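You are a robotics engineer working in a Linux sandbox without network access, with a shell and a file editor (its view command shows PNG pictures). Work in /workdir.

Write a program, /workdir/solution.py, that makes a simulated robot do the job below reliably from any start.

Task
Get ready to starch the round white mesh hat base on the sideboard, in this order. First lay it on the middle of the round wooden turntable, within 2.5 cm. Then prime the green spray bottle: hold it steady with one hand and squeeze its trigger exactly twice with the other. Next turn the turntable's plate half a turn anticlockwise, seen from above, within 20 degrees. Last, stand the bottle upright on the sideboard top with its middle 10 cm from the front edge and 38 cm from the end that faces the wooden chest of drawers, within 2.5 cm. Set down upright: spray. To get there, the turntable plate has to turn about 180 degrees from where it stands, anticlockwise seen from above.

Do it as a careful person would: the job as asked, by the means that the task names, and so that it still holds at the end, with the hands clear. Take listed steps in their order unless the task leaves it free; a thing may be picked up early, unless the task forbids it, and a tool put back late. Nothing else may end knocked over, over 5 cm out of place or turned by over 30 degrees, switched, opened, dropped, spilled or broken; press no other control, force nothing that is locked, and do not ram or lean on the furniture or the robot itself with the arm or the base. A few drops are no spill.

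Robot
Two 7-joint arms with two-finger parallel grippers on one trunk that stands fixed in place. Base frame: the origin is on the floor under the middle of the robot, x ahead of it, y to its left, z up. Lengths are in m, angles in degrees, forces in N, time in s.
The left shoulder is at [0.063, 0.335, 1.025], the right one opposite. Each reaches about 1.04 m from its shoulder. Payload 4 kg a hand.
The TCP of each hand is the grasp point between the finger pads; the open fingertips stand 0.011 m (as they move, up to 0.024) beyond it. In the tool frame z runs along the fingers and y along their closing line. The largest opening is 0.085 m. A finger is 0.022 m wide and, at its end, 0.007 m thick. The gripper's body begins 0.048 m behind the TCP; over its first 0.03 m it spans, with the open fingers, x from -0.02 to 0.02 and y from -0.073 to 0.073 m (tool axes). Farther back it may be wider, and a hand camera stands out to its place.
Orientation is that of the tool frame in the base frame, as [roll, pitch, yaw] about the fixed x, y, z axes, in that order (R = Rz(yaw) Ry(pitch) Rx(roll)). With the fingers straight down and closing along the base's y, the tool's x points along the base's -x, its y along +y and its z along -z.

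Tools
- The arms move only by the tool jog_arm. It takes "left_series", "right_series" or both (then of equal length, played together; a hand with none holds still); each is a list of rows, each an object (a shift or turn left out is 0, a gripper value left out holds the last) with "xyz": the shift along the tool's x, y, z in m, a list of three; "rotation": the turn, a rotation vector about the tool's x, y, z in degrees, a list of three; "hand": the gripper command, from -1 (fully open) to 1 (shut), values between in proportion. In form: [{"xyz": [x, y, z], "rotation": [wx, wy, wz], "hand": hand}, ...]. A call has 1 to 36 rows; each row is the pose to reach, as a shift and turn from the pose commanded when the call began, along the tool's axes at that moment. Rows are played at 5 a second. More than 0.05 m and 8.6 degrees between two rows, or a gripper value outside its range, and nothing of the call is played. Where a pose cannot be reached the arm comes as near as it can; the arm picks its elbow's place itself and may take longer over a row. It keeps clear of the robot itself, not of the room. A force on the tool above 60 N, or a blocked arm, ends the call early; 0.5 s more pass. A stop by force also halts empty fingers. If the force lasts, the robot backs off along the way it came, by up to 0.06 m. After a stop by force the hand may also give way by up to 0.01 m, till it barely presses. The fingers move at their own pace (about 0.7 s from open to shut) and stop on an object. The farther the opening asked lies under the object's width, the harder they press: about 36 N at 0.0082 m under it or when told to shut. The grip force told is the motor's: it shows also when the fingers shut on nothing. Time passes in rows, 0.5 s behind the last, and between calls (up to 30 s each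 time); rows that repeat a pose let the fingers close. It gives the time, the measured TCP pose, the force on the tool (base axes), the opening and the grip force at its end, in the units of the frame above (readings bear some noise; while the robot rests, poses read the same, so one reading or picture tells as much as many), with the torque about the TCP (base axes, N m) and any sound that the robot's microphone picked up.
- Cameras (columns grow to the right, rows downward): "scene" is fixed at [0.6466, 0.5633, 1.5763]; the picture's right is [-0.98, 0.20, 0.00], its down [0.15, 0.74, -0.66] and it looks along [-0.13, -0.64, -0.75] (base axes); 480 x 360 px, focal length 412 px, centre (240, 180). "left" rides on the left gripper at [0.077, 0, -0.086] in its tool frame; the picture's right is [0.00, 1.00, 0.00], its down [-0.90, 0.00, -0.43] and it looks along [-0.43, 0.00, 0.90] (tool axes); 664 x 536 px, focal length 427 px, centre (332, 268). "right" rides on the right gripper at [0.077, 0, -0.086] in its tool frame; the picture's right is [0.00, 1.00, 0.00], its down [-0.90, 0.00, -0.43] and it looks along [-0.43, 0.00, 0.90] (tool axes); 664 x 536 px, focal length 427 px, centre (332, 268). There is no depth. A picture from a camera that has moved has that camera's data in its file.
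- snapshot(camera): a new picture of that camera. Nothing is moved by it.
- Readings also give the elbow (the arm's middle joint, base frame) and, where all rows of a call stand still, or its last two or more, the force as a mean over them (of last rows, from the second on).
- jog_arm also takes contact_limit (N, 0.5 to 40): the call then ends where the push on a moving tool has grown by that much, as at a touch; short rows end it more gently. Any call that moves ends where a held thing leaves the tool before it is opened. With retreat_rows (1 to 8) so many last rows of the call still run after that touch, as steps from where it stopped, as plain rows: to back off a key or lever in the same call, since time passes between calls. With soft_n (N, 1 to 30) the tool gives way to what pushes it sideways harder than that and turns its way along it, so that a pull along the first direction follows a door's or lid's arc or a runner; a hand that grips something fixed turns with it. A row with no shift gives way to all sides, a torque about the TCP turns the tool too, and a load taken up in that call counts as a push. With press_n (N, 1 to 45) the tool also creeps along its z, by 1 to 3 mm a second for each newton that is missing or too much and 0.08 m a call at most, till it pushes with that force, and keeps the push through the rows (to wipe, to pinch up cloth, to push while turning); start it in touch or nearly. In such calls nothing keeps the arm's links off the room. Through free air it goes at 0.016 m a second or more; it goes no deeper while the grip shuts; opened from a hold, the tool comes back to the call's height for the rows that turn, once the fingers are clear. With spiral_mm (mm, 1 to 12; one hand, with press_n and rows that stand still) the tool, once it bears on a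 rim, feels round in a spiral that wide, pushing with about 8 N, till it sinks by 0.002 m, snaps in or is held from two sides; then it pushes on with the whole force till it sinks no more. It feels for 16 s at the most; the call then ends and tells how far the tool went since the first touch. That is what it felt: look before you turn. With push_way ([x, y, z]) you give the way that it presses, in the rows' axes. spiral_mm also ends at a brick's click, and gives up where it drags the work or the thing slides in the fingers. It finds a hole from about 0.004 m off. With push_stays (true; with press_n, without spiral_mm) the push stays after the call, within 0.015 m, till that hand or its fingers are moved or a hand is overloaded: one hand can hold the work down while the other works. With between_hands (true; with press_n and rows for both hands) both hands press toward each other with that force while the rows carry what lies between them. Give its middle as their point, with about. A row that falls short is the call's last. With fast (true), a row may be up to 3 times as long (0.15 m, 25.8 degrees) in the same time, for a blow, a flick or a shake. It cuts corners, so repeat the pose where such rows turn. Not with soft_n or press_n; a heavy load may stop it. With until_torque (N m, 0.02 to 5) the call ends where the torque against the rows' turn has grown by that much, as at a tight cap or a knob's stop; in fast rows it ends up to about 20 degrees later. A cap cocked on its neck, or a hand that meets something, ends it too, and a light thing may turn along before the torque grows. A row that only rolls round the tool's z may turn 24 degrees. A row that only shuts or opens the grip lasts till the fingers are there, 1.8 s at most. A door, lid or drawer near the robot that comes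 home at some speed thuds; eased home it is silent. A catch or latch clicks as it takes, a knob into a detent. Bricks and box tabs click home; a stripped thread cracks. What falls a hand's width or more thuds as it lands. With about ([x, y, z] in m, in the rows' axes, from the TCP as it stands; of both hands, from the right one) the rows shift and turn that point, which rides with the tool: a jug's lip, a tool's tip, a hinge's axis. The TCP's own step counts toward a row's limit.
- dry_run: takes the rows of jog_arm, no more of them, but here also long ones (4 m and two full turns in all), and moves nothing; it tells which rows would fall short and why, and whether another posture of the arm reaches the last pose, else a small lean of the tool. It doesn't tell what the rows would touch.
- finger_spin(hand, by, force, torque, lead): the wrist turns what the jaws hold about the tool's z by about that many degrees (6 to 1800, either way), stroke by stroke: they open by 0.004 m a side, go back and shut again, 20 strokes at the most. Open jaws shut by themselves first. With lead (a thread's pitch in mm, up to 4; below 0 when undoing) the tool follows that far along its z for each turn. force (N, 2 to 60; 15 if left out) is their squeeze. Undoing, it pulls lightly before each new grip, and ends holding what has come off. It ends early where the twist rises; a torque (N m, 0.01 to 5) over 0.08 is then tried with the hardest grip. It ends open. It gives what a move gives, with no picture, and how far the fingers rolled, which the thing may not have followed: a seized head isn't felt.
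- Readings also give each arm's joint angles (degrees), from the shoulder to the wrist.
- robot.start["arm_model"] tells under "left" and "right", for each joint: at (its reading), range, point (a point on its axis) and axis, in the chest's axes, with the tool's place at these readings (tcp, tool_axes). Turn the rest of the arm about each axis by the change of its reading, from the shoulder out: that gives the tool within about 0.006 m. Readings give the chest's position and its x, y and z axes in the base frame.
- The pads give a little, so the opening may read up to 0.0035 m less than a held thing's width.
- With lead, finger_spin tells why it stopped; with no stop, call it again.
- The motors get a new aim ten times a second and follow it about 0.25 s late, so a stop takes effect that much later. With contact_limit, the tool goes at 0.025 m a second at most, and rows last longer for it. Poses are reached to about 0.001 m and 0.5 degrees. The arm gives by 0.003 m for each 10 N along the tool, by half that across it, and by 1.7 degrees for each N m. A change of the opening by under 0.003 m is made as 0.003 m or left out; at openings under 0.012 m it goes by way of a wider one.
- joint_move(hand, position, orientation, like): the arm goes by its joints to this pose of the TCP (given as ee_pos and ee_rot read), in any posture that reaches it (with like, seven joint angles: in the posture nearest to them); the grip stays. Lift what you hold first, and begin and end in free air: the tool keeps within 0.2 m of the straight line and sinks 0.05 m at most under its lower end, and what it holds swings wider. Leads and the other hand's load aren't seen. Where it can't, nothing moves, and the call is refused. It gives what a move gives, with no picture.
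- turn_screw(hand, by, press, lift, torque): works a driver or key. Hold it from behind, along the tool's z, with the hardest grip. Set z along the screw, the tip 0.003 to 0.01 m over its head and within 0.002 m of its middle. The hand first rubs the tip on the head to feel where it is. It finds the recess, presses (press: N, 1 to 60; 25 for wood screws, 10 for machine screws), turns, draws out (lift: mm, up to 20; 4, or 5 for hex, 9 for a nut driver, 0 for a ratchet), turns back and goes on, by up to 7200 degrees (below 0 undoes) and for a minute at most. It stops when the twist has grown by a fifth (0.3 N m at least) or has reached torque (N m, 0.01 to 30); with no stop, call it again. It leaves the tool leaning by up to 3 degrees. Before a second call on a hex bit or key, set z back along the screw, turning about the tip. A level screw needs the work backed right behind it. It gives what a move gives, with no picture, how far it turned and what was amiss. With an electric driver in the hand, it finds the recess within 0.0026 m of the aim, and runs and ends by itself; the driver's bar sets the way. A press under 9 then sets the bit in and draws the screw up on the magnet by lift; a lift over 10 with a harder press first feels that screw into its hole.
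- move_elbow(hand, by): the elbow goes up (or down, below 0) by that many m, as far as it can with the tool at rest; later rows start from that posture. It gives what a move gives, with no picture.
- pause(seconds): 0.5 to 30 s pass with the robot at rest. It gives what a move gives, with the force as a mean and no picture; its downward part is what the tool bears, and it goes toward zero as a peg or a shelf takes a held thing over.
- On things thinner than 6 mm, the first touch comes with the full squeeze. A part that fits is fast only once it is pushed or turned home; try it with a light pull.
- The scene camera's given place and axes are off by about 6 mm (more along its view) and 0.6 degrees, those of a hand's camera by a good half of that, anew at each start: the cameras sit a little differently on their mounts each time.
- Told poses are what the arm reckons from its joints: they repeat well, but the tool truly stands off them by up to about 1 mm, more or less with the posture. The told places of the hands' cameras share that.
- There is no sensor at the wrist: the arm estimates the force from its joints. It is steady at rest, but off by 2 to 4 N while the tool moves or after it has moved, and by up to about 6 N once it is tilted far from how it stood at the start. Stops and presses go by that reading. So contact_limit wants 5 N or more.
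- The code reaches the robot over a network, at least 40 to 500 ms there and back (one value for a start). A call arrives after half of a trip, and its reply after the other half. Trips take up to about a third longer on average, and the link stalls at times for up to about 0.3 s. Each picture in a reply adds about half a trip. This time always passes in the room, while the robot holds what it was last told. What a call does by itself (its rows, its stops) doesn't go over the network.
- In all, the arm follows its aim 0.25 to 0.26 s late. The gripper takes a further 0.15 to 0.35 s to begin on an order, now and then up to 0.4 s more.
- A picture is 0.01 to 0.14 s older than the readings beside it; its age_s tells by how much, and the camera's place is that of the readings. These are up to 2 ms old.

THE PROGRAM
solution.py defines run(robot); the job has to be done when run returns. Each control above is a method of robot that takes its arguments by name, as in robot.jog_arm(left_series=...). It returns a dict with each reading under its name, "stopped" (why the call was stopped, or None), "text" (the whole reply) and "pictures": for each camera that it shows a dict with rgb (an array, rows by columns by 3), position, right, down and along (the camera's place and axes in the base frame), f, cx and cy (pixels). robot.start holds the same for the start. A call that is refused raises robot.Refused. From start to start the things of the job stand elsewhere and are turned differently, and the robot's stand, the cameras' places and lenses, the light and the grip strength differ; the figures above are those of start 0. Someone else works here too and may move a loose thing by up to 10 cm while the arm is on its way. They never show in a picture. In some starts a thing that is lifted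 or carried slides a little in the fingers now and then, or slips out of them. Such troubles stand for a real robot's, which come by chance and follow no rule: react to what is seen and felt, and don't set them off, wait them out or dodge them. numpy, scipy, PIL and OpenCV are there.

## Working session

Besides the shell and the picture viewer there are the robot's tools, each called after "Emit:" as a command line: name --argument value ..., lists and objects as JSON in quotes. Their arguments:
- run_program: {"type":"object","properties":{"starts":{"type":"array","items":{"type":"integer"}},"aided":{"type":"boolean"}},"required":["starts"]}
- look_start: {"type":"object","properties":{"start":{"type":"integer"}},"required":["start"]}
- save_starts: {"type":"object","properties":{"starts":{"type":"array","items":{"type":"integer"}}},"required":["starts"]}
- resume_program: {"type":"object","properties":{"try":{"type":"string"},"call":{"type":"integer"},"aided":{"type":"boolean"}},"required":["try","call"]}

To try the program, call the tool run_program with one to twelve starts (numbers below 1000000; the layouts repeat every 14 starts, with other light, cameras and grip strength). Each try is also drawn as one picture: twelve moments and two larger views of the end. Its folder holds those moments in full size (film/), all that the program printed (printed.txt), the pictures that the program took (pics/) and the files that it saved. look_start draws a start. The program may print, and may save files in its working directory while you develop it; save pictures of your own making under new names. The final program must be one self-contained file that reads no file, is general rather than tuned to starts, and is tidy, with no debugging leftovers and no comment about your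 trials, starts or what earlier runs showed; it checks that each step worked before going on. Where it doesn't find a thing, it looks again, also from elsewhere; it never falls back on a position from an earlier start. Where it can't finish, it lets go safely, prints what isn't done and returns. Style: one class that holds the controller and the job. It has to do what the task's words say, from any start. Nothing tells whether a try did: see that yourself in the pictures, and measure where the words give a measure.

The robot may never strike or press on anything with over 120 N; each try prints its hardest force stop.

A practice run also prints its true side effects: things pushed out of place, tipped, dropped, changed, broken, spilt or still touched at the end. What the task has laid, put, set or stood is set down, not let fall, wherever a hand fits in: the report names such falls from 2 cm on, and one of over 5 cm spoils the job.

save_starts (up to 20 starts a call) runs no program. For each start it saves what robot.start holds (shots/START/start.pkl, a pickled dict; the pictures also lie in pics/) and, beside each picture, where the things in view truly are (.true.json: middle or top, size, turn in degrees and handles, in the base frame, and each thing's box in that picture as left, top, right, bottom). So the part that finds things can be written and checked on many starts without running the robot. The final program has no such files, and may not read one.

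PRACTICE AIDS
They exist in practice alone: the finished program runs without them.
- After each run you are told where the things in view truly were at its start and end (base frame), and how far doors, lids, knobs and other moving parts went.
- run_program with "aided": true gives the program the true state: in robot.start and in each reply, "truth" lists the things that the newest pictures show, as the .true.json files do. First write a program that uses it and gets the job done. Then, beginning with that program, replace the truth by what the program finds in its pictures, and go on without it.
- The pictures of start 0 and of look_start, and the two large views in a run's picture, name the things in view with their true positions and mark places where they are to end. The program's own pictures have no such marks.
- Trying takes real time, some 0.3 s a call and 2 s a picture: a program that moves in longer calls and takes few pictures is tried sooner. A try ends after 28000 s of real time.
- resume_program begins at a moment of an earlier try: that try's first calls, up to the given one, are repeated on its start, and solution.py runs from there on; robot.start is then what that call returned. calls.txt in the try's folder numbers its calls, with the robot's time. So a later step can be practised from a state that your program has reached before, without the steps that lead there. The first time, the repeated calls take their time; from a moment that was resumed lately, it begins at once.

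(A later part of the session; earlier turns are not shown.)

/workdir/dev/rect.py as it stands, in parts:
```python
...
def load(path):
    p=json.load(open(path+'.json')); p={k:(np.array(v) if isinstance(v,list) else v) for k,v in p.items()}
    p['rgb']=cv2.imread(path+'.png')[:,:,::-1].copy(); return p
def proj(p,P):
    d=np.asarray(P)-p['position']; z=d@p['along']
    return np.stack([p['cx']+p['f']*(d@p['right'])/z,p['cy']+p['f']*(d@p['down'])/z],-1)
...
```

Emit:
run_program --starts '[100,101,102,103,104,105,106]' --aided true

```text
start 100: the program ran to its end; ended at 8 s after 7 calls; force stops 0; side effects: none; picture: runs/008_start100/film.png
truly, at the start (base frame, m): buckram hat base middle [0.57, -0.043, 0.814], turned -1.0 degrees; turntable top [0.65, 0.19, 0.834], turned -90.0 degrees; starch spray middle [0.816, -0.156, 0.912], turned 0.0 degrees; spray starch bottle trigger middle [0.785, -0.156, 0.98], turned to -0.0 degrees (shut 0.0, open 20.0); turntable plate middle [0.649, 0.19, 0.827], turned to 0.0 degrees (shut 0.0, open 360.0); crochet hook middle [0.581, 0.533, 1.017], turned 5.0 degrees; hook pot middle [0.57, 0.54, 0.999], turned -90.0 degrees; crochet hook middle [0.58, 0.549, 1.017], turned 5.0 degrees; timer dial middle [0.57, -0.2, 0.848], turned to 0.0 degrees (shut 0.0, open 355.0); kitchen timer middle [0.57, -0.2, 0.817], turned -90.0 degrees
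truly, at the end (base frame, m): buckram hat base middle [0.57, -0.043, 0.814], turned -1.0 degrees; turntable top [0.65, 0.19, 0.834], turned -90.0 degrees; starch spray middle [0.816, -0.156, 0.912], turned 0.0 degrees; spray starch bottle trigger middle [0.785, -0.156, 0.98], turned to -0.0 degrees (shut 0.0, open 20.0); turntable plate middle [0.649, 0.19, 0.827], turned to 0.0 degrees (shut 0.0, open 360.0); sideboard top top [0.688, -0.35, 0.8], turned -90.0 degrees; wooden jar lid middle [0.79, 0.002, 0.967], turned -90.0 degrees; timer dial middle [0.57, -0.2, 0.848], turned to 0.0 degrees (shut 0.0, open 355.0); kitchen timer middle [0.57, -0.2, 0.817], turned -90.0 degrees; iron plug middle [0.887, -0.42, 1.0], turned -90.0 degrees; notions jar middle [0.79, 0.002, 0.882], turned -90.0 degrees
truly, parts that move: spray starch bottle trigger turns from 0 (shut) to 20 (open) degrees: -0 at the start, -0 to -0 on the way, -0 at the end; turntable plate turns from 0 (shut) to 360 (open) degrees: 0 at the start, 0 to 0 on the way, 0 at the end; timer dial turns from 0 (shut) to 355 (open) degrees: 0 at the start, 0 to 0 on the way, 0 at the end

start 101: the program ran to its end; ended at 11 s after 7 calls; force stops 0; side effects: none; picture: runs/008_start101/film.png
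truly, at the start (base frame, m): buckram hat base middle [0.665, 0.013, 0.814], turned 87.0 degrees; turntable top [0.7, 0.19, 0.834], turned -90.0 degrees; starch spray middle [0.847, -0.167, 0.912], turned 0.0 degrees; spray starch bottle trigger middle [0.817, -0.167, 0.98], turned to -0.0 degrees (shut 0.0, open 20.0); turntable plate middle [0.699, 0.19, 0.827], turned to 0.0 degrees (shut 0.0, open 360.0); timer dial middle [0.62, -0.2, 0.848], turned to 0.0 degrees (shut 0.0, open 355.0); kitchen timer middle [0.62, -0.2, 0.817], turned -90.0 degrees; wooden jar lid middle [0.806, -0.03, 0.967], turned -90.0 degrees; crochet hook middle [0.631, 0.533, 1.017], turned 5.0 degrees; hook pot middle [0.62, 0.54, 0.999], turned -90.0 degrees; crochet hook middle [0.63, 0.549, 1.017], turned 5.0 degrees; notions jar middle [0.806, -0.03, 0.882], turned -90.0 degrees
truly, at the end (base frame, m): buckram hat base middle [0.665, 0.013, 0.814], turned 87.0 degrees; turntable top [0.7, 0.19, 0.834], turned -90.0 degrees; starch spray middle [0.847, -0.167, 0.912], turned 0.0 degrees; spray starch bottle trigger middle [0.817, -0.167, 0.98], turned to -0.0 degrees (shut 0.0, open 20.0); turntable plate middle [0.699, 0.19, 0.827], turned to 0.0 degrees (shut 0.0, open 360.0); sideboard top top [0.738, -0.35, 0.8], turned -90.0 degrees; timer dial middle [0.62, -0.2, 0.848], turned to 0.0 degrees (shut 0.0, open 355.0); wooden jar lid middle [0.806, -0.03, 0.967], turned -90.0 degrees; kitchen timer middle [0.62, -0.2, 0.817], turned -90.0 degrees
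truly, parts that move: spray starch bottle trigger turns from 0 (shut) to 20 (open) degrees: -0 at the start, -0 to -0 on the way, -0 at the end; turntable plate turns from 0 (shut) to 360 (open) degrees: 0 at the start, 0 to 0 on the way, 0 at the end; timer dial turns from 0 (shut) to 355 (open) degrees: 0 at the start, 0 to 0 on the way, 0 at the end

start 102: the program ran to its end; ended at 9 s after 7 calls; force stops 0; side effects: none; picture: runs/008_start102/film.png
truly, at the start (base frame, m): buckram hat base middle [0.589, 0.024, 0.814], turned 177.0 degrees; turntable top [0.7, 0.19, 0.834], turned -90.0 degrees; starch spray middle [0.881, -0.147, 0.912], turned 0.0 degrees; spray starch bottle trigger middle [0.851, -0.147, 0.98], turned to -0.0 degrees (shut 0.0, open 20.0); turntable plate middle [0.699, 0.19, 0.827], turned to 0.0 degrees (shut 0.0, open 360.0); sideboard top top [0.738, -0.35, 0.8], turned -90.0 degrees; timer dial middle [0.62, -0.2, 0.848], turned to 0.0 degrees (shut 0.0, open 355.0); crochet hook middle [0.631, 0.533, 1.017], turned 5.0 degrees; hook pot middle [0.62, 0.54, 0.999], turned -90.0 degrees; kitchen timer middle [0.62, -0.2, 0.817], turned -90.0 degrees; crochet hook middle [0.63, 0.549, 1.017], turned 5.0 degrees
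truly, at the end (base frame, m): buckram hat base middle [0.589, 0.024, 0.814], turned 177.0 degrees; turntable top [0.7, 0.19, 0.834], turned -90.0 degrees; starch spray middle [0.881, -0.147, 0.912], turned 0.0 degrees; spray starch bottle trigger middle [0.851, -0.147, 0.98], turned to -0.0 degrees (shut 0.0, open 20.0); turntable plate middle [0.699, 0.19, 0.827], turned to 0.0 degrees (shut 0.0, open 360.0); sideboard top top [0.738, -0.35, 0.8], turned -90.0 degrees; timer dial middle [0.62, -0.2, 0.848], turned to 0.0 degrees (shut 0.0, open 355.0); kitchen timer middle [0.62, -0.2, 0.817], turned -90.0 degrees; wooden jar lid middle [0.892, -0.03, 0.967], turned -90.0 degrees
truly, parts that move: spray starch bottle trigger turns from 0 (shut) to 20 (open) degrees: -0 at the start, -0 to -0 on the way, -0 at the end; turntable plate turns from 0 (shut) to 360 (open) degrees: 0 at the start, 0 to 0 on the way, 0 at the end; timer dial turns from 0 (shut) to 355 (open) degrees: 0 at the start, 0 to 0 on the way, 0 at the end

start 103: the program ran to its end; ended at 9 s after 7 calls; force stops 0; side effects: none; picture: runs/008_start103/film.png
truly, at the start (base frame, m): buckram hat base middle [0.582, -0.036, 0.814], turned 105.0 degrees; turntable top [0.7, 0.14, 0.834], turned -90.0 degrees; starch spray middle [0.888, -0.295, 0.912], turned 0.0 degrees; spray starch bottle trigger middle [0.858, -0.295, 0.98], turned to -0.0 degrees (shut 0.0, open 20.0); turntable plate middle [0.699, 0.14, 0.827], turned to 0.0 degrees (shut 0.0, open 360.0); sideboard top top [0.738, -0.4, 0.8], turned -90.0 degrees; timer dial middle [0.62, -0.25, 0.848], turned to 0.0 degrees (shut 0.0, open 355.0); kitchen timer middle [0.62, -0.25, 0.817],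 turned -90.0 degrees; wooden jar lid middle [0.84, -0.123, 0.967], turned -90.0 degrees
truly, at the end (base frame, m): buckram hat base middle [0.582, -0.036, 0.814], turned 105.0 degrees; turntable top [0.7, 0.14, 0.834], turned -90.0 degrees; starch spray middle [0.888, -0.295, 0.912], turned 0.0 degrees; spray starch bottle trigger middle [0.858, -0.295, 0.98], turned to -0.0 degrees (shut 0.0, open 20.0); turntable plate middle [0.699, 0.14, 0.827], turned to 0.0 degrees (shut 0.0, open 360.0); sideboard top top [0.738, -0.4, 0.8], turned -90.0 degrees; timer dial middle [0.62, -0.25, 0.848], turned to 0.0 degrees (shut 0.0, open 355.0); wooden jar lid middle [0.84, -0.123, 0.967], turned -90.0 degrees; kitchen timer middle [0.62, -0.25, 0.817], turned -90.0 degrees
truly, parts that move: spray starch bottle trigger turns from 0 (shut) to 20 (open) degrees: -0 at the start, -0 to -0 on the way, -0 at the end; turntable plate turns from 0 (shut) to 360 (open) degrees: 0 at the start, 0 to 0 on the way, 0 at the end; timer dial turns from 0 (shut) to 355 (open) degrees: 0 at the start, 0 to 0 on the way, 0 at the end

start 104: the program ran to its end; ended at 8 s after 7 calls; force stops 0; side effects: none; picture: runs/008_start104/film.png
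truly, at the start (base frame, m): buckram hat base middle [0.593, -0.049, 0.814], turned -172.0 degrees; turntable top [0.7, 0.14, 0.834], turned -90.0 degrees; starch spray middle [0.718, -0.24, 0.912], turned 0.0 degrees; spray starch bottle trigger middle [0.688, -0.24, 0.98], turned to -0.0 degrees (shut 0.0, open 20.0); turntable plate middle [0.699, 0.14, 0.827], turned to 0.0 degrees (shut 0.0, open 360.0); sideboard top top [0.738, -0.4, 0.8], turned -90.0 degrees; timer dial middle [0.62, -0.25, 0.848], turned to 0.0 degrees (shut 0.0, open 355.0); kitchen timer middle [0.62, -0.25, 0.817], turned -90.0 degrees
truly, at the end (base frame, m): buckram hat base middle [0.593, -0.049, 0.814], turned -172.0 degrees; turntable top [0.7, 0.14, 0.834], turned -90.0 degrees; starch spray middle [0.718, -0.24, 0.912], turned 0.0 degrees; spray starch bottle trigger middle [0.688, -0.24, 0.98], turned to -0.0 degrees (shut 0.0, open 20.0); turntable plate middle [0.699, 0.14, 0.827], turned to 0.0 degrees (shut 0.0, open 360.0); sideboard top top [0.738, -0.4, 0.8], turned -90.0 degrees; timer dial middle [0.62, -0.25, 0.848], turned to 0.0 degrees (shut 0.0, open 355.0); wooden jar lid middle [0.84, -0.109, 0.967], turned -90.0 degrees; kitchen timer middle [0.62, -0.25, 0.817], turned -90.0 degrees
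truly, parts that move: spray starch bottle trigger turns from 0 (shut) to 20 (open) degrees: -0 at the start, -0 to -0 on the way, -0 at the end; turntable plate turns from 0 (shut) to 360 (open) degrees: 0 at the start, 0 to 0 on the way, 0 at the end; timer dial turns from 0 (shut) to 355 (open) degrees: 0 at the start, 0 to 0 on the way, 0 at the end

start 105: the program ran to its end; ended at 9 s after 7 calls; force stops 0; side effects: none; picture: runs/008_start105/film.png
truly, at the start (base frame, m): buckram hat base middle [0.68, -0.087, 0.814], turned 2.0 degrees; turntable top [0.7, 0.19, 0.834], turned -90.0 degrees; starch spray middle [0.839, -0.219, 0.912], turned 0.0 degrees; spray starch bottle trigger middle [0.809, -0.219, 0.98], turned to -0.0 degrees (shut 0.0, open 20.0); turntable plate middle [0.699, 0.19, 0.827], turned to 0.0 degrees (shut 0.0, open 360.0); sideboard top top [0.738, -0.35, 0.8], turned -90.0 degrees; timer dial middle [0.62, -0.2, 0.848], turned to 0.0 degrees (shut 0.0, open 355.0); kitchen timer middle [0.62, -0.2, 0.817], turned -90.0 degrees; wooden jar lid middle [0.809, -0.03, 0.967], turned -90.0 degrees
truly, at the end (base frame, m): buckram hat base middle [0.68, -0.087, 0.814], turned 2.0 degrees; turntable top [0.7, 0.19, 0.834], turned -90.0 degrees; starch spray middle [0.839, -0.219, 0.912], turned 0.0 degrees; spray starch bottle trigger middle [0.809, -0.219, 0.98], turned to -0.0 degrees (shut 0.0, open 20.0); turntable plate middle [0.699, 0.19, 0.827], turned to 0.0 degrees (shut 0.0, open 360.0); sideboard top top [0.738, -0.35, 0.8], turned -90.0 degrees; timer dial middle [0.62, -0.2, 0.848], turned to 0.0 degrees (shut 0.0, open 355.0); wooden jar lid middle [0.809, -0.03, 0.967], turned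 -90.0 degrees; kitchen timer middle [0.62, -0.2, 0.817], turned -90.0 degrees
truly, parts that move: spray starch bottle trigger turns from 0 (shut) to 20 (open) degrees: -0 at the start, -0 to -0 on the way, -0 at the end; turntable plate turns from 0 (shut) to 360 (open) degrees: 0 at the start, 0 to 0 on the way, 0 at the end; timer dial turns from 0 (shut) to 355 (open) degrees: 0 at the start, 0 to 0 on the way, 0 at the end

start 106: the program ran to its end; ended at 11 s after 7 calls; force stops 0; side effects: none; picture: runs/008_start106/film.png
truly, at the start (base frame, m): buckram hat base middle [0.645, -0.11, 0.814], turned -11.0 degrees; turntable top [0.75, 0.14, 0.834], turned -90.0 degrees; starch spray middle [0.887, -0.254, 0.912], turned 0.0 degrees; spray starch bottle trigger middle [0.857, -0.254, 0.98], turned to -0.0 degrees (shut 0.0, open 20.0); turntable plate middle [0.749, 0.14, 0.827], turned to 0.0 degrees (shut 0.0, open 360.0); sideboard top top [0.788, -0.4, 0.8], turned -90.0 degrees; hook pot middle [0.67, 0.49, 0.999], turned -90.0 degrees
truly, at the end (base frame, m): buckram hat base middle [0.645, -0.11, 0.814], turned -11.0 degrees; turntable top [0.75, 0.14, 0.834], turned -90.0 degrees; starch spray middle [0.887, -0.254, 0.912], turned 0.0 degrees; spray starch bottle trigger middle [0.857, -0.254, 0.98], turned to -0.0 degrees (shut 0.0, open 20.0); turntable plate middle [0.749, 0.14, 0.827], turned to 0.0 degrees (shut 0.0, open 360.0); sideboard top top [0.788, -0.4, 0.8], turned -90.0 degrees; timer dial middle [0.67, -0.25, 0.848], turned to 0.0 degrees (shut 0.0, open 355.0); wooden jar lid middle [0.838, -0.08, 0.967], turned -90.0 degrees; kitchen timer middle [0.67, -0.25, 0.817], turned -90.0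 degrees
truly, parts that move: spray starch bottle trigger turns from 0 (shut) to 20 (open) degrees: -0 at the start, -0 to -0 on the way, -0 at the end; turntable plate turns from 0 (shut) to 360 (open) degrees: 0 at the start, 0 to 0 on the way, 0 at the end; timer dial turns from 0 (shut) to 355 (open) degrees: 0 at the start, 0 to 0 on the way, 0 at the end
```

Emit:
run_program --starts '[107,108,109,110,111,112,113]' --aided true

```text
start 107: the program ran to its end; ended at 8 s after 7 calls; force stops 0; side effects: none; picture: runs/009_start107/film.png
truly, at the start (base frame, m): buckram hat base middle [0.674, -0.006, 0.814], turned -103.0 degrees; turntable top [0.7, 0.19, 0.834], turned -90.0 degrees; starch spray middle [0.856, -0.164, 0.912], turned 0.0 degrees; spray starch bottle trigger middle [0.826, -0.164, 0.98], turned to -0.0 degrees (shut 0.0, open 20.0); turntable plate middle [0.699, 0.19, 0.827], turned to 0.0 degrees (shut 0.0, open 360.0); sideboard top top [0.738, -0.35, 0.8], turned -90.0 degrees; timer dial middle [0.62, -0.2, 0.848], turned to 0.0 degrees (shut 0.0, open 355.0); kitchen timer middle [0.62, -0.2, 0.817], turned -90.0 degrees; hook pot middle [0.62, 0.54, 0.999], turned -90.0 degrees; wooden jar lid middle [0.84, 0.011, 0.967], turned -90.0 degrees
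truly, at the end (base frame, m): buckram hat base middle [0.674, -0.006, 0.814], turned -103.0 degrees; turntable top [0.7, 0.19, 0.834], turned -90.0 degrees; starch spray middle [0.856, -0.164, 0.912], turned 0.0 degrees; spray starch bottle trigger middle [0.826, -0.164, 0.98], turned to -0.0 degrees (shut 0.0, open 20.0); turntable plate middle [0.699, 0.19, 0.827], turned to 0.0 degrees (shut 0.0, open 360.0); sideboard top top [0.738, -0.35, 0.8], turned -90.0 degrees; timer dial middle [0.62, -0.2, 0.848], turned to 0.0 degrees (shut 0.0, open 355.0); wooden jar lid middle [0.84, 0.011, 0.967], turned -90.0 degrees; kitchen timer middle [0.62, -0.2, 0.817], turned -90.0 degrees
truly, parts that move: spray starch bottle trigger turns from 0 (shut) to 20 (open) degrees: -0 at the start, -0 to -0 on the way, -0 at the end; turntable plate turns from 0 (shut) to 360 (open) degrees: 0 at the start, 0 to 0 on the way, 0 at the end; timer dial turns from 0 (shut) to 355 (open) degrees: 0 at the start, 0 to 0 on the way, 0 at the end

start 108: the program ran to its end; ended at 10 s after 7 calls; force stops 0; side effects: none; picture: runs/009_start108/film.png
truly, at the start (base frame, m): buckram hat base middle [0.652, 0.048, 0.814], turned -92.0 degrees; turntable top [0.65, 0.24, 0.834], turned -90.0 degrees; starch spray middle [0.836, -0.02, 0.912], turned 0.0 degrees; spray starch bottle trigger middle [0.806, -0.02, 0.98], turned to -0.0 degrees (shut 0.0, open 20.0); turntable plate middle [0.649, 0.24, 0.827], turned to 0.0 degrees (shut 0.0, open 360.0); timer dial middle [0.57, -0.15, 0.848], turned to 0.0 degrees (shut 0.0, open 355.0); kitchen timer middle [0.57, -0.15, 0.817], turned -90.0 degrees; crochet hook middle [0.581, 0.583, 1.017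], turned 5.0 degrees; wooden jar lid middle [0.79, 0.08, 0.967], turned -90.0 degrees; hook pot middle [0.57, 0.59, 0.999], turned -90.0 degrees; crochet hook middle [0.58, 0.599, 1.017], turned 5.0 degrees; notions jar middle [0.79, 0.08, 0.882], turned -90.0 degrees
truly, at the end (base frame, m): buckram hat base middle [0.652, 0.048, 0.814], turned -92.0 degrees; turntable top [0.65, 0.24, 0.834], turned -90.0 degrees; starch spray middle [0.836, -0.02, 0.912], turned 0.0 degrees; spray starch bottle trigger middle [0.806, -0.02, 0.98], turned to -0.0 degrees (shut 0.0, open 20.0); turntable plate middle [0.649, 0.24, 0.827], turned to 0.0 degrees (shut 0.0, open 360.0); sideboard top top [0.688, -0.3, 0.8], turned -90.0 degrees; wooden jar lid middle [0.79, 0.08, 0.967], turned -90.0 degrees; timer dial middle [0.57, -0.15, 0.848], turned to 0.0 degrees (shut 0.0, open 355.0); iron plug middle [0.887, -0.37, 1.0], turned -90.0 degrees; kitchen timer middle [0.57, -0.15, 0.817], turned -90.0 degrees; notions jar middle [0.79, 0.08, 0.882], turned -90.0 degrees
truly, parts that move: spray starch bottle trigger turns from 0 (shut) to 20 (open) degrees: -0 at the start, -0 to -0 on the way, -0 at the end; turntable plate turns from 0 (shut) to 360 (open) degrees: 0 at the start, 0 to 0 on the way, 0 at the end; timer dial turns from 0 (shut) to 355 (open) degrees: 0 at the start, 0 to 0 on the way, 0 at the end

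start 109: the program ran to its end; ended at 9 s after 7 calls; force stops 0; side effects: none; picture: runs/009_start109/film.png
truly, at the start (base frame, m): buckram hat base middle [0.648, -0.051, 0.814], turned 162.0 degrees; turntable top [0.7, 0.14, 0.834], turned -90.0 degrees; starch spray middle [0.857, -0.276, 0.912], turned 0.0 degrees; spray starch bottle trigger middle [0.827, -0.276, 0.98], turned to -0.0 degrees (shut 0.0, open 20.0); turntable plate middle [0.699, 0.14, 0.827], turned to 0.0 degrees (shut 0.0, open 360.0); sideboard top top [0.738, -0.4, 0.8], turned -90.0 degrees
truly, at the end (base frame, m): buckram hat base middle [0.648, -0.051, 0.814], turned 162.0 degrees; turntable top [0.7, 0.14, 0.834], turned -90.0 degrees; starch spray middle [0.857, -0.276, 0.912], turned 0.0 degrees; spray starch bottle trigger middle [0.827, -0.276, 0.98], turned to -0.0 degrees (shut 0.0, open 20.0); turntable plate middle [0.699, 0.14, 0.827], turned to 0.0 degrees (shut 0.0, open 360.0); sideboard top top [0.738, -0.4, 0.8], turned -90.0 degrees; timer dial middle [0.62, -0.25, 0.848], turned to 0.0 degrees (shut 0.0, open 355.0); wooden jar lid middle [0.84, -0.111, 0.967], turned -90.0 degrees; kitchen timer middle [0.62, -0.25, 0.817], turned -90.0 degrees
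truly, parts that move: spray starch bottle trigger turns from 0 (shut) to 20 (open) degrees: -0 at the start, -0 to -0 on the way, -0 at the end; turntable plate turns from 0 (shut) to 360 (open) degrees: 0 at the start, 0 to 0 on the way, 0 at the end; timer dial turns from 0 (shut) to 355 (open) degrees: 0 at the start, 0 to 0 on the way, 0 at the end

start 110: the program ran to its end; ended at 9 s after 7 calls; force stops 0; side effects: none; picture: runs/009_start110/film.png
truly, at the start (base frame, m): buckram hat base middle [0.717, -0.038, 0.814], turned 5.0 degrees; turntable top [0.7, 0.14, 0.834], turned -90.0 degrees; starch spray middle [0.842, -0.301, 0.912], turned 0.0 degrees; spray starch bottle trigger middle [0.811, -0.301, 0.98], turned to -0.0 degrees (shut 0.0, open 20.0); turntable plate middle [0.699, 0.14, 0.827], turned to 0.0 degrees (shut 0.0, open 360.0); sideboard top top [0.738, -0.4, 0.8], turned -90.0 degrees; timer dial middle [0.62, -0.25, 0.848], turned to 0.0 degrees (shut 0.0, open 355.0); kitchen timer middle [0.62, -0.25, 0.817], turned -90.0 degrees
truly, at the end (base frame, m): buckram hat base middle [0.717, -0.038, 0.814], turned 5.0 degrees; turntable top [0.7, 0.14, 0.834], turned -90.0 degrees; starch spray middle [0.842, -0.301, 0.912], turned 0.0 degrees; spray starch bottle trigger middle [0.811, -0.301, 0.98], turned to -0.0 degrees (shut 0.0, open 20.0); turntable plate middle [0.699, 0.14, 0.827], turned to 0.0 degrees (shut 0.0, open 360.0); sideboard top top [0.738, -0.4, 0.8], turned -90.0 degrees; timer dial middle [0.62, -0.25, 0.848], turned to 0.0 degrees (shut 0.0, open 355.0); kitchen timer middle [0.62, -0.25, 0.817], turned -90.0 degrees; wooden jar lid middle [0.883, -0.08, 0.967], turned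 -90.0 degrees
truly, parts that move: spray starch bottle trigger turns from 0 (shut) to 20 (open) degrees: -0 at the start, -0 to -0 on the way, -0 at the end; turntable plate turns from 0 (shut) to 360 (open) degrees: 0 at the start, 0 to 0 on the way, 0 at the end; timer dial turns from 0 (shut) to 355 (open) degrees: 0 at the start, 0 to 0 on the way, 0 at the end

start 111: the program ran to its end; ended at 9 s after 7 calls; force stops 0; side effects: none; picture: runs/009_start111/film.png
truly, at the start (base frame, m): buckram hat base middle [0.643, -0.056, 0.814], turned -89.0 degrees; turntable top [0.75, 0.14, 0.834], turned -90.0 degrees; starch spray middle [0.73, -0.163, 0.912], turned 0.0 degrees; spray starch bottle trigger middle [0.7, -0.163, 0.98], turned to -0.0 degrees (shut 0.0, open 20.0); turntable plate middle [0.749, 0.14, 0.827], turned to 0.0 degrees (shut 0.0, open 360.0); sideboard top top [0.788, -0.4, 0.8], turned -90.0 degrees; timer dial middle [0.67, -0.25, 0.848], turned to 0.0 degrees (shut 0.0, open 355.0); kitchen timer middle [0.67, -0.25, 0.817], turned -90.0 degrees
truly, at the end (base frame, m): buckram hat base middle [0.643, -0.056, 0.814], turned -89.0 degrees; turntable top [0.75, 0.14, 0.834], turned -90.0 degrees; starch spray middle [0.73, -0.163, 0.912], turned 0.0 degrees; spray starch bottle trigger middle [0.7, -0.163, 0.98], turned to -0.0 degrees (shut 0.0, open 20.0); turntable plate middle [0.749, 0.14, 0.827], turned to 0.0 degrees (shut 0.0, open 360.0); sideboard top top [0.788, -0.4, 0.8], turned -90.0 degrees; timer dial middle [0.67, -0.25, 0.848], turned to 0.0 degrees (shut 0.0, open 355.0); kitchen timer middle [0.67, -0.25, 0.817], turned -90.0 degrees; wooden jar lid middle [0.89, -0.037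, 0.967], turned -90.0 degrees
truly, parts that move: spray starch bottle trigger turns from 0 (shut) to 20 (open) degrees: -0 at the start, -0 to -0 on the way, -0 at the end; turntable plate turns from 0 (shut) to 360 (open) degrees: 0 at the start, 0 to 0 on the way, 0 at the end; timer dial turns from 0 (shut) to 355 (open) degrees: 0 at the start, 0 to 0 on the way, 0 at the end

start 112: the program ran to its end; ended at 8 s after 7 calls; force stops 0; side effects: none; picture: runs/009_start112/film.png
truly, at the start (base frame, m): buckram hat base middle [0.626, 0.004, 0.814], turned 175.0 degrees; turntable top [0.75, 0.19, 0.834], turned -90.0 degrees; starch spray middle [0.793, -0.246, 0.912], turned 0.0 degrees; spray starch bottle trigger middle [0.763, -0.246, 0.98], turned to -0.0 degrees (shut 0.0, open 20.0); turntable plate middle [0.749, 0.19, 0.827], turned to 0.0 degrees (shut 0.0, open 360.0); sideboard top top [0.788, -0.35, 0.8], turned -90.0 degrees; crochet hook middle [0.681, 0.533, 1.017], turned 5.0 degrees
truly, at the end (base frame, m): buckram hat base middle [0.626, 0.004, 0.814], turned 175.0 degrees; turntable top [0.75, 0.19, 0.834], turned -90.0 degrees; starch spray middle [0.793, -0.246, 0.912], turned 0.0 degrees; spray starch bottle trigger middle [0.763, -0.246, 0.98], turned to -0.0 degrees (shut 0.0, open 20.0); turntable plate middle [0.749, 0.19, 0.827], turned to 0.0 degrees (shut 0.0, open 360.0); sideboard top top [0.788, -0.35, 0.8], turned -90.0 degrees; timer dial middle [0.67, -0.2, 0.848], turned to 0.0 degrees (shut 0.0, open 355.0); wooden jar lid middle [0.849, -0.03, 0.967], turned -90.0 degrees; kitchen timer middle [0.67, -0.2, 0.817], turned -90.0 degrees
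truly, parts that move: spray starch bottle trigger turns from 0 (shut) to 20 (open) degrees: -0 at the start, -0 to -0 on the way, -0 at the end; turntable plate turns from 0 (shut) to 360 (open) degrees: 0 at the start, 0 to 0 on the way, 0 at the end; timer dial turns from 0 (shut) to 355 (open) degrees: 0 at the start, 0 to 0 on the way, 0 at the end

start 113: the program ran to its end; ended at 10 s after 7 calls; force stops 0; side effects: none; picture: runs/009_start113/film.png
truly, at the start (base frame, m): buckram hat base middle [0.585, -0.141, 0.814], turned -87.0 degrees; turntable top [0.7, 0.14, 0.834], turned -90.0 degrees; starch spray middle [0.899, -0.194, 0.912], turned 0.0 degrees; spray starch bottle trigger middle [0.869, -0.194, 0.98], turned to -0.0 degrees (shut 0.0, open 20.0); turntable plate middle [0.699, 0.14, 0.827], turned to 0.0 degrees (shut 0.0, open 360.0); crochet hook middle [0.631, 0.483, 1.017], turned 5.0 degrees; hook pot middle [0.62, 0.49, 0.999], turned -90.0 degrees; crochet hook middle [0.63, 0.499, 1.017], turned 5.0 degrees; timer dial middle [0.62, -0.25, 0.848], turned to 0.0 degrees (shut 0.0, open 355.0)
truly, at the end (base frame, m): buckram hat base middle [0.585, -0.141, 0.814], turned -87.0 degrees; turntable top [0.7, 0.14, 0.834], turned -90.0 degrees; starch spray middle [0.899, -0.194, 0.912], turned 0.0 degrees; spray starch bottle trigger middle [0.869, -0.194, 0.98], turned to -0.0 degrees (shut 0.0, open 20.0); turntable plate middle [0.699, 0.14, 0.827], turned to 0.0 degrees (shut 0.0, open 360.0); sideboard top top [0.738, -0.4, 0.8], turned -90.0 degrees; timer dial middle [0.62, -0.25, 0.848], turned to 0.0 degrees (shut 0.0, open 355.0); kitchen timer middle [0.62, -0.25, 0.817], turned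 -90.0 degrees; crochet hook middle [0.631, 0.483, 1.017], turned 5.0 degrees; crochet hook middle [0.63, 0.499, 1.017], turned 5.0 degrees; wooden jar lid middle [0.882, -0.08, 0.967], turned -90.0 degrees; hook pot middle [0.62, 0.49, 0.999], turned -90.0 degrees
truly, parts that move: spray starch bottle trigger turns from 0 (shut) to 20 (open) degrees: -0 at the start, -0 to -0 on the way, -0 at the end; turntable plate turns from 0 (shut) to 360 (open) degrees: 0 at the start, 0 to 0 on the way, 0 at the end; timer dial turns from 0 (shut) to 355 (open) degrees: 0 at the start, 0 to 0 on the way, 0 at the end
```

```bash
cd /workdir
cat > dev/t2.py <<'E'
import pickle,glob,numpy as np,cv2
fs=sorted(glob.glob('/workdir/runs/*_start1[01]?/survey.pkl'),key=lambda f:f.split('start')[1])
rows=[]
for f in fs:
    d=pickle.load(open(f,'rb')); T=d['T']; c=np.array(T['turntable']['top'][:2])+[-0.17,0.16]
    print(f.split('start')[1][:3],c.round(2),*[(n[:7],(np.array(T[n]['centre'][:2])-c).round(3).tolist()) for n in('buckram hat base','starch spray','wooden jar lid','timer dial')])
    rows.append(np.hstack([p['rgb'] for _,_,p in d['pics']]))
cv2.imwrite('/workdir/dev/m.png',cv2.resize(np.vstack([rows[i] for i in(1,5,8,10,11)]),None,fx=0.55,fy=0.55,interpolation=cv2.INTER_AREA)[:,:,::-1])
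E
python3 dev/t2.py
```

```text
100 [0.48 0.35] ('buckram', [0.09, -0.393]) ('starch ', [0.336, -0.506]) ('wooden ', [0.31, -0.348]) ('timer d', [0.09, -0.55])
101 [0.53 0.35] ('buckram', [0.135, -0.337]) ('starch ', [0.317, -0.517]) ('wooden ', [0.276, -0.38]) ('timer d', [0.09, -0.55])
102 [0.53 0.35] ('buckram', [0.059, -0.326]) ('starch ', [0.351, -0.497]) ('wooden ', [0.362, -0.38]) ('timer d', [0.09, -0.55])
103 [0.53 0.3 ] ('buckram', [0.052, -0.336]) ('starch ', [0.358, -0.595]) ('wooden ', [0.31, -0.423]) ('timer d', [0.09, -0.55])
104 [0.53 0.3 ] ('buckram', [0.063, -0.349]) ('starch ', [0.188, -0.54]) ('wooden ', [0.31, -0.409]) ('timer d', [0.09, -0.55])
105 [0.53 0.35] ('buckram', [0.15, -0.437]) ('starch ', [0.309, -0.569]) ('wooden ', [0.279, -0.38]) ('timer d', [0.09, -0.55])
106 [0.58 0.3 ] ('buckram', [0.065, -0.41]) ('starch ', [0.307, -0.554]) ('wooden ', [0.258, -0.38]) ('timer d', [0.09, -0.55])
107 [0.53 0.35] ('buckram', [0.144, -0.356]) ('starch ', [0.326, -0.514]) ('wooden ', [0.31, -0.339]) ('timer d', [0.09, -0.55])
108 [0.48 0.4 ] ('buckram', [0.172, -0.352]) ('starch ', [0.356, -0.42]) ('wooden ', [0.31, -0.32]) ('timer d', [0.09, -0.55])
109 [0.53 0.3 ] ('buckram', [0.118, -0.351]) ('starch ', [0.327, -0.576]) ('wooden ', [0.31, -0.411]) ('timer d', [0.09, -0.55])
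110 [0.53 0.3 ] ('buckram', [0.187, -0.338]) ('starch ', [0.312, -0.601]) ('wooden ', [0.353, -0.38]) ('timer d', [0.09, -0.55])
111 [0.58 0.3 ] ('buckram', [0.063, -0.356]) ('starch ', [0.15, -0.463]) ('wooden ', [0.31, -0.337]) ('timer d', [0.09, -0.55])
112 [0.58 0.35] ('buckram', [0.046, -0.346]) ('starch ', [0.213, -0.596]) ('wooden ', [0.269, -0.38]) ('timer d', [0.09, -0.55])
113 [0.53 0.3 ] ('buckram', [0.055, -0.441]) ('starch ', [0.369, -0.494]) ('wooden ', [0.352, -0.38]) ('timer d', [0.09, -0.55])
```

View /workdir/dev/m.png

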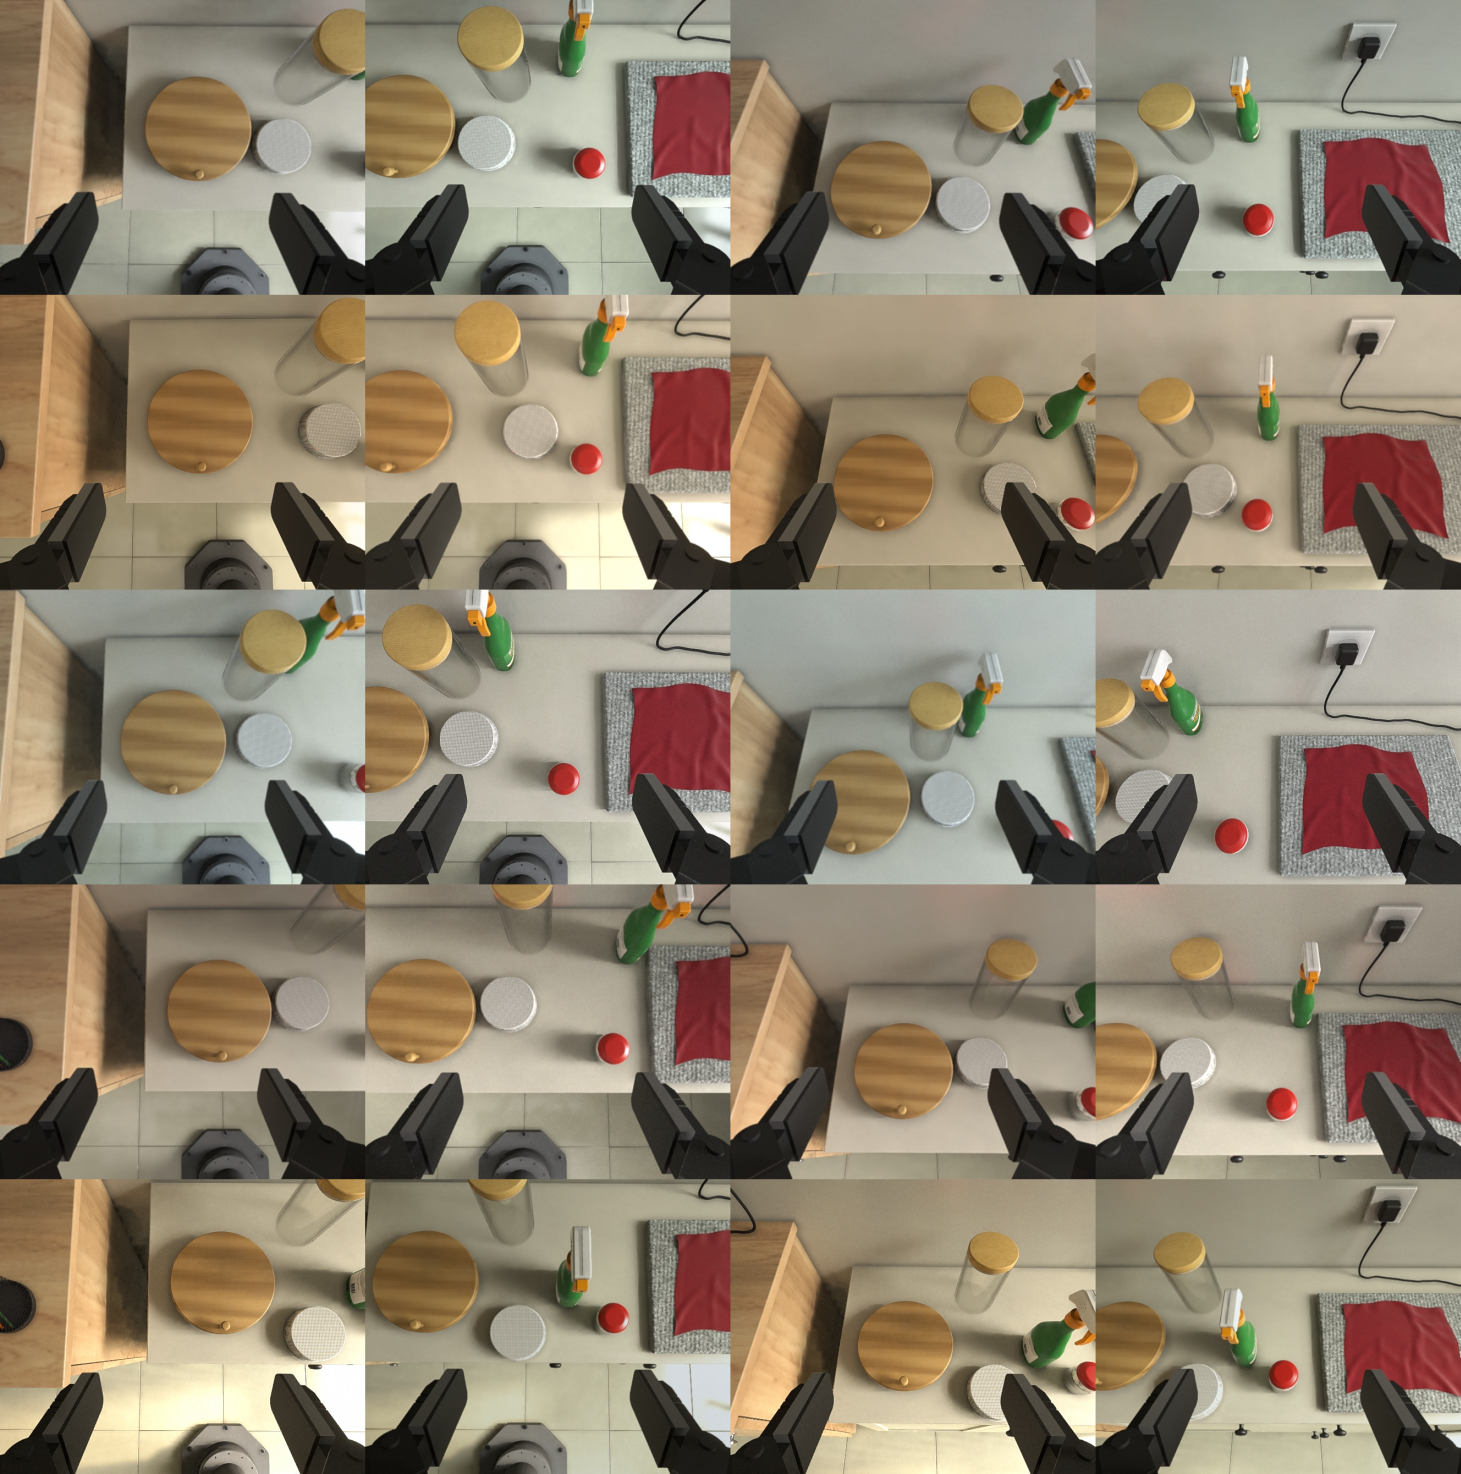

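```bash
cd /workdir; cat > dev/t3.py <<'E'
import pickle,glob,numpy as np,cv2,sys
sys.path.insert(0,'/workdir/dev')
from rect import proj
from scipy.ndimage import map_coordinates as mc
fs=sorted(glob.glob('/workdir/runs/*_start1[01]?/survey.pkl'),key=lambda f:f.split('start')[1])
from collections import defaultdict
C=defaultdict(list); prof=defaultdict(list)
for f in fs:
    d=pickle.load(open(f,'rb')); T=d['T']
    W={}
    for tag,c,p in d['pics']:
        im=cv2.GaussianBlur(p['rgb'].astype(np.float32),(0,0),1)
        if c not in W:
            px=im[:330].reshape(-1,3); s=(px.max(1)-px.min(1))/px.max(1); k=(s<0.36)&(px.max(1)>70); W[c]=np.median(px[k]/px[k].sum(1,keepdims=True),0)*3
            C['white'].append(W[c]/3)
        im=im/W[c]
        def at(n,P):
            q=proj(p,np.array(P))
            if 5<q[0]<655 and 5<q[1]<330: v=im[int(q[1]),int(q[0])]; C[n].append(v/v.sum())
        H=np.array(T['buckram hat base']['centre']); P=np.array(T['turntable']['top']); J=np.array(T['wooden jar lid']['centre']); D=np.array(T['timer dial']['centre']); S=np.array(T['starch spray']['centre'])
        at('hat',H+[0,0,0.015]); at('plate',P); at('plate',P+[0.04,0.03,0]); at('lid',J+[0,0,0.013]); at('dial',D+[0.01,0,0.01]); at('table',P+[0.17,0.05,-0.034]); at('table',P+[-0.13,-0.08,-0.034])
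        if c=='right': at('green',S+[-0.02,0,-0.03]); at('nozzle',S+[-0.045,0,0.103]); at('cloth',P+[0.05,-0.58,-0.015])
        if tag=='A':
            for n,c0,z in(('hat',H,0.829),('plate',P,0.834),('lid',J,0.98),('dial',D,0.862)):
                rs=np.arange(0.01,0.125,0.001); th=np.linspace(0,6.28,72)
                Q=np.stack([c0[0]+rs[:,None]*np.cos(th),c0[1]+rs[:,None]*np.sin(th),np.full((len(rs),72),z)],-1); q=proj(p,Q)-0.5
                if q[...,0].min()<-20 or q[...,0].max()>690: continue
                v=np.stack([mc(im[...,k],[q[...,1],q[...,0]],order=1,mode='nearest') for k in range(3)],-1)
                g=np.linalg.norm(np.gradient(v,axis=0),axis=-1); prof[n].append(np.median(g,1))
for n,v in C.items(): v=np.array(v); print(n,len(v),*[np.percentile(v[:,k],[2,50,98]).round(3) for k in range(3)], 'r-b',np.percentile(v[:,0]-v[:,2],[2,50,98]).round(3))
for n,v in prof.items(): m=np.mean(v,0); print(n,rs[np.argsort(-m)[:5]].round(3))
E
python3 dev/t3.py
```

```text
white 28 [0.337 0.362 0.378] [0.338 0.343 0.347] [0.277 0.295 0.318] r-b [0.019 0.068 0.1  ]
plate 78 [0.422 0.431 0.448] [0.337 0.341 0.345] [0.21  0.227 0.237] r-b [0.186 0.204 0.238]
lid 44 [0.408 0.414 0.421] [0.351 0.353 0.355] [0.226 0.233 0.239] r-b [0.169 0.182 0.195]
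table 56 [0.329 0.335 0.34 ] [0.332 0.334 0.337] [0.324 0.331 0.338] r-b [-0.009  0.004  0.015]
green 28 [0.225 0.234 0.255] [0.471 0.495 0.511] [0.257 0.271 0.284] r-b [-0.046 -0.037 -0.011]
nozzle 24 [0.519 0.549 0.595] [0.335 0.355 0.375] [0.049 0.097 0.138] r-b [0.381 0.451 0.54 ]
cloth 26 [0.551 0.575 0.597] [0.179 0.192 0.204] [0.224 0.234 0.246] r-b [0.305 0.341 0.372]
hat 25 [0.317 0.323 0.332] [0.328 0.329 0.332] [0.338 0.348 0.354] r-b [-0.037 -0.025 -0.006]
dial 12 [0.628 0.663 0.682] [0.164 0.172 0.188] [0.153 0.164 0.185] r-b [0.443 0.5   0.529]
hat [0.056 0.057 0.055 0.058 0.054]
plate [0.109 0.108 0.11  0.111 0.107]
lid [0.049 0.05  0.048 0.047 0.051]
dial [0.03  0.029 0.031 0.028 0.032]
```

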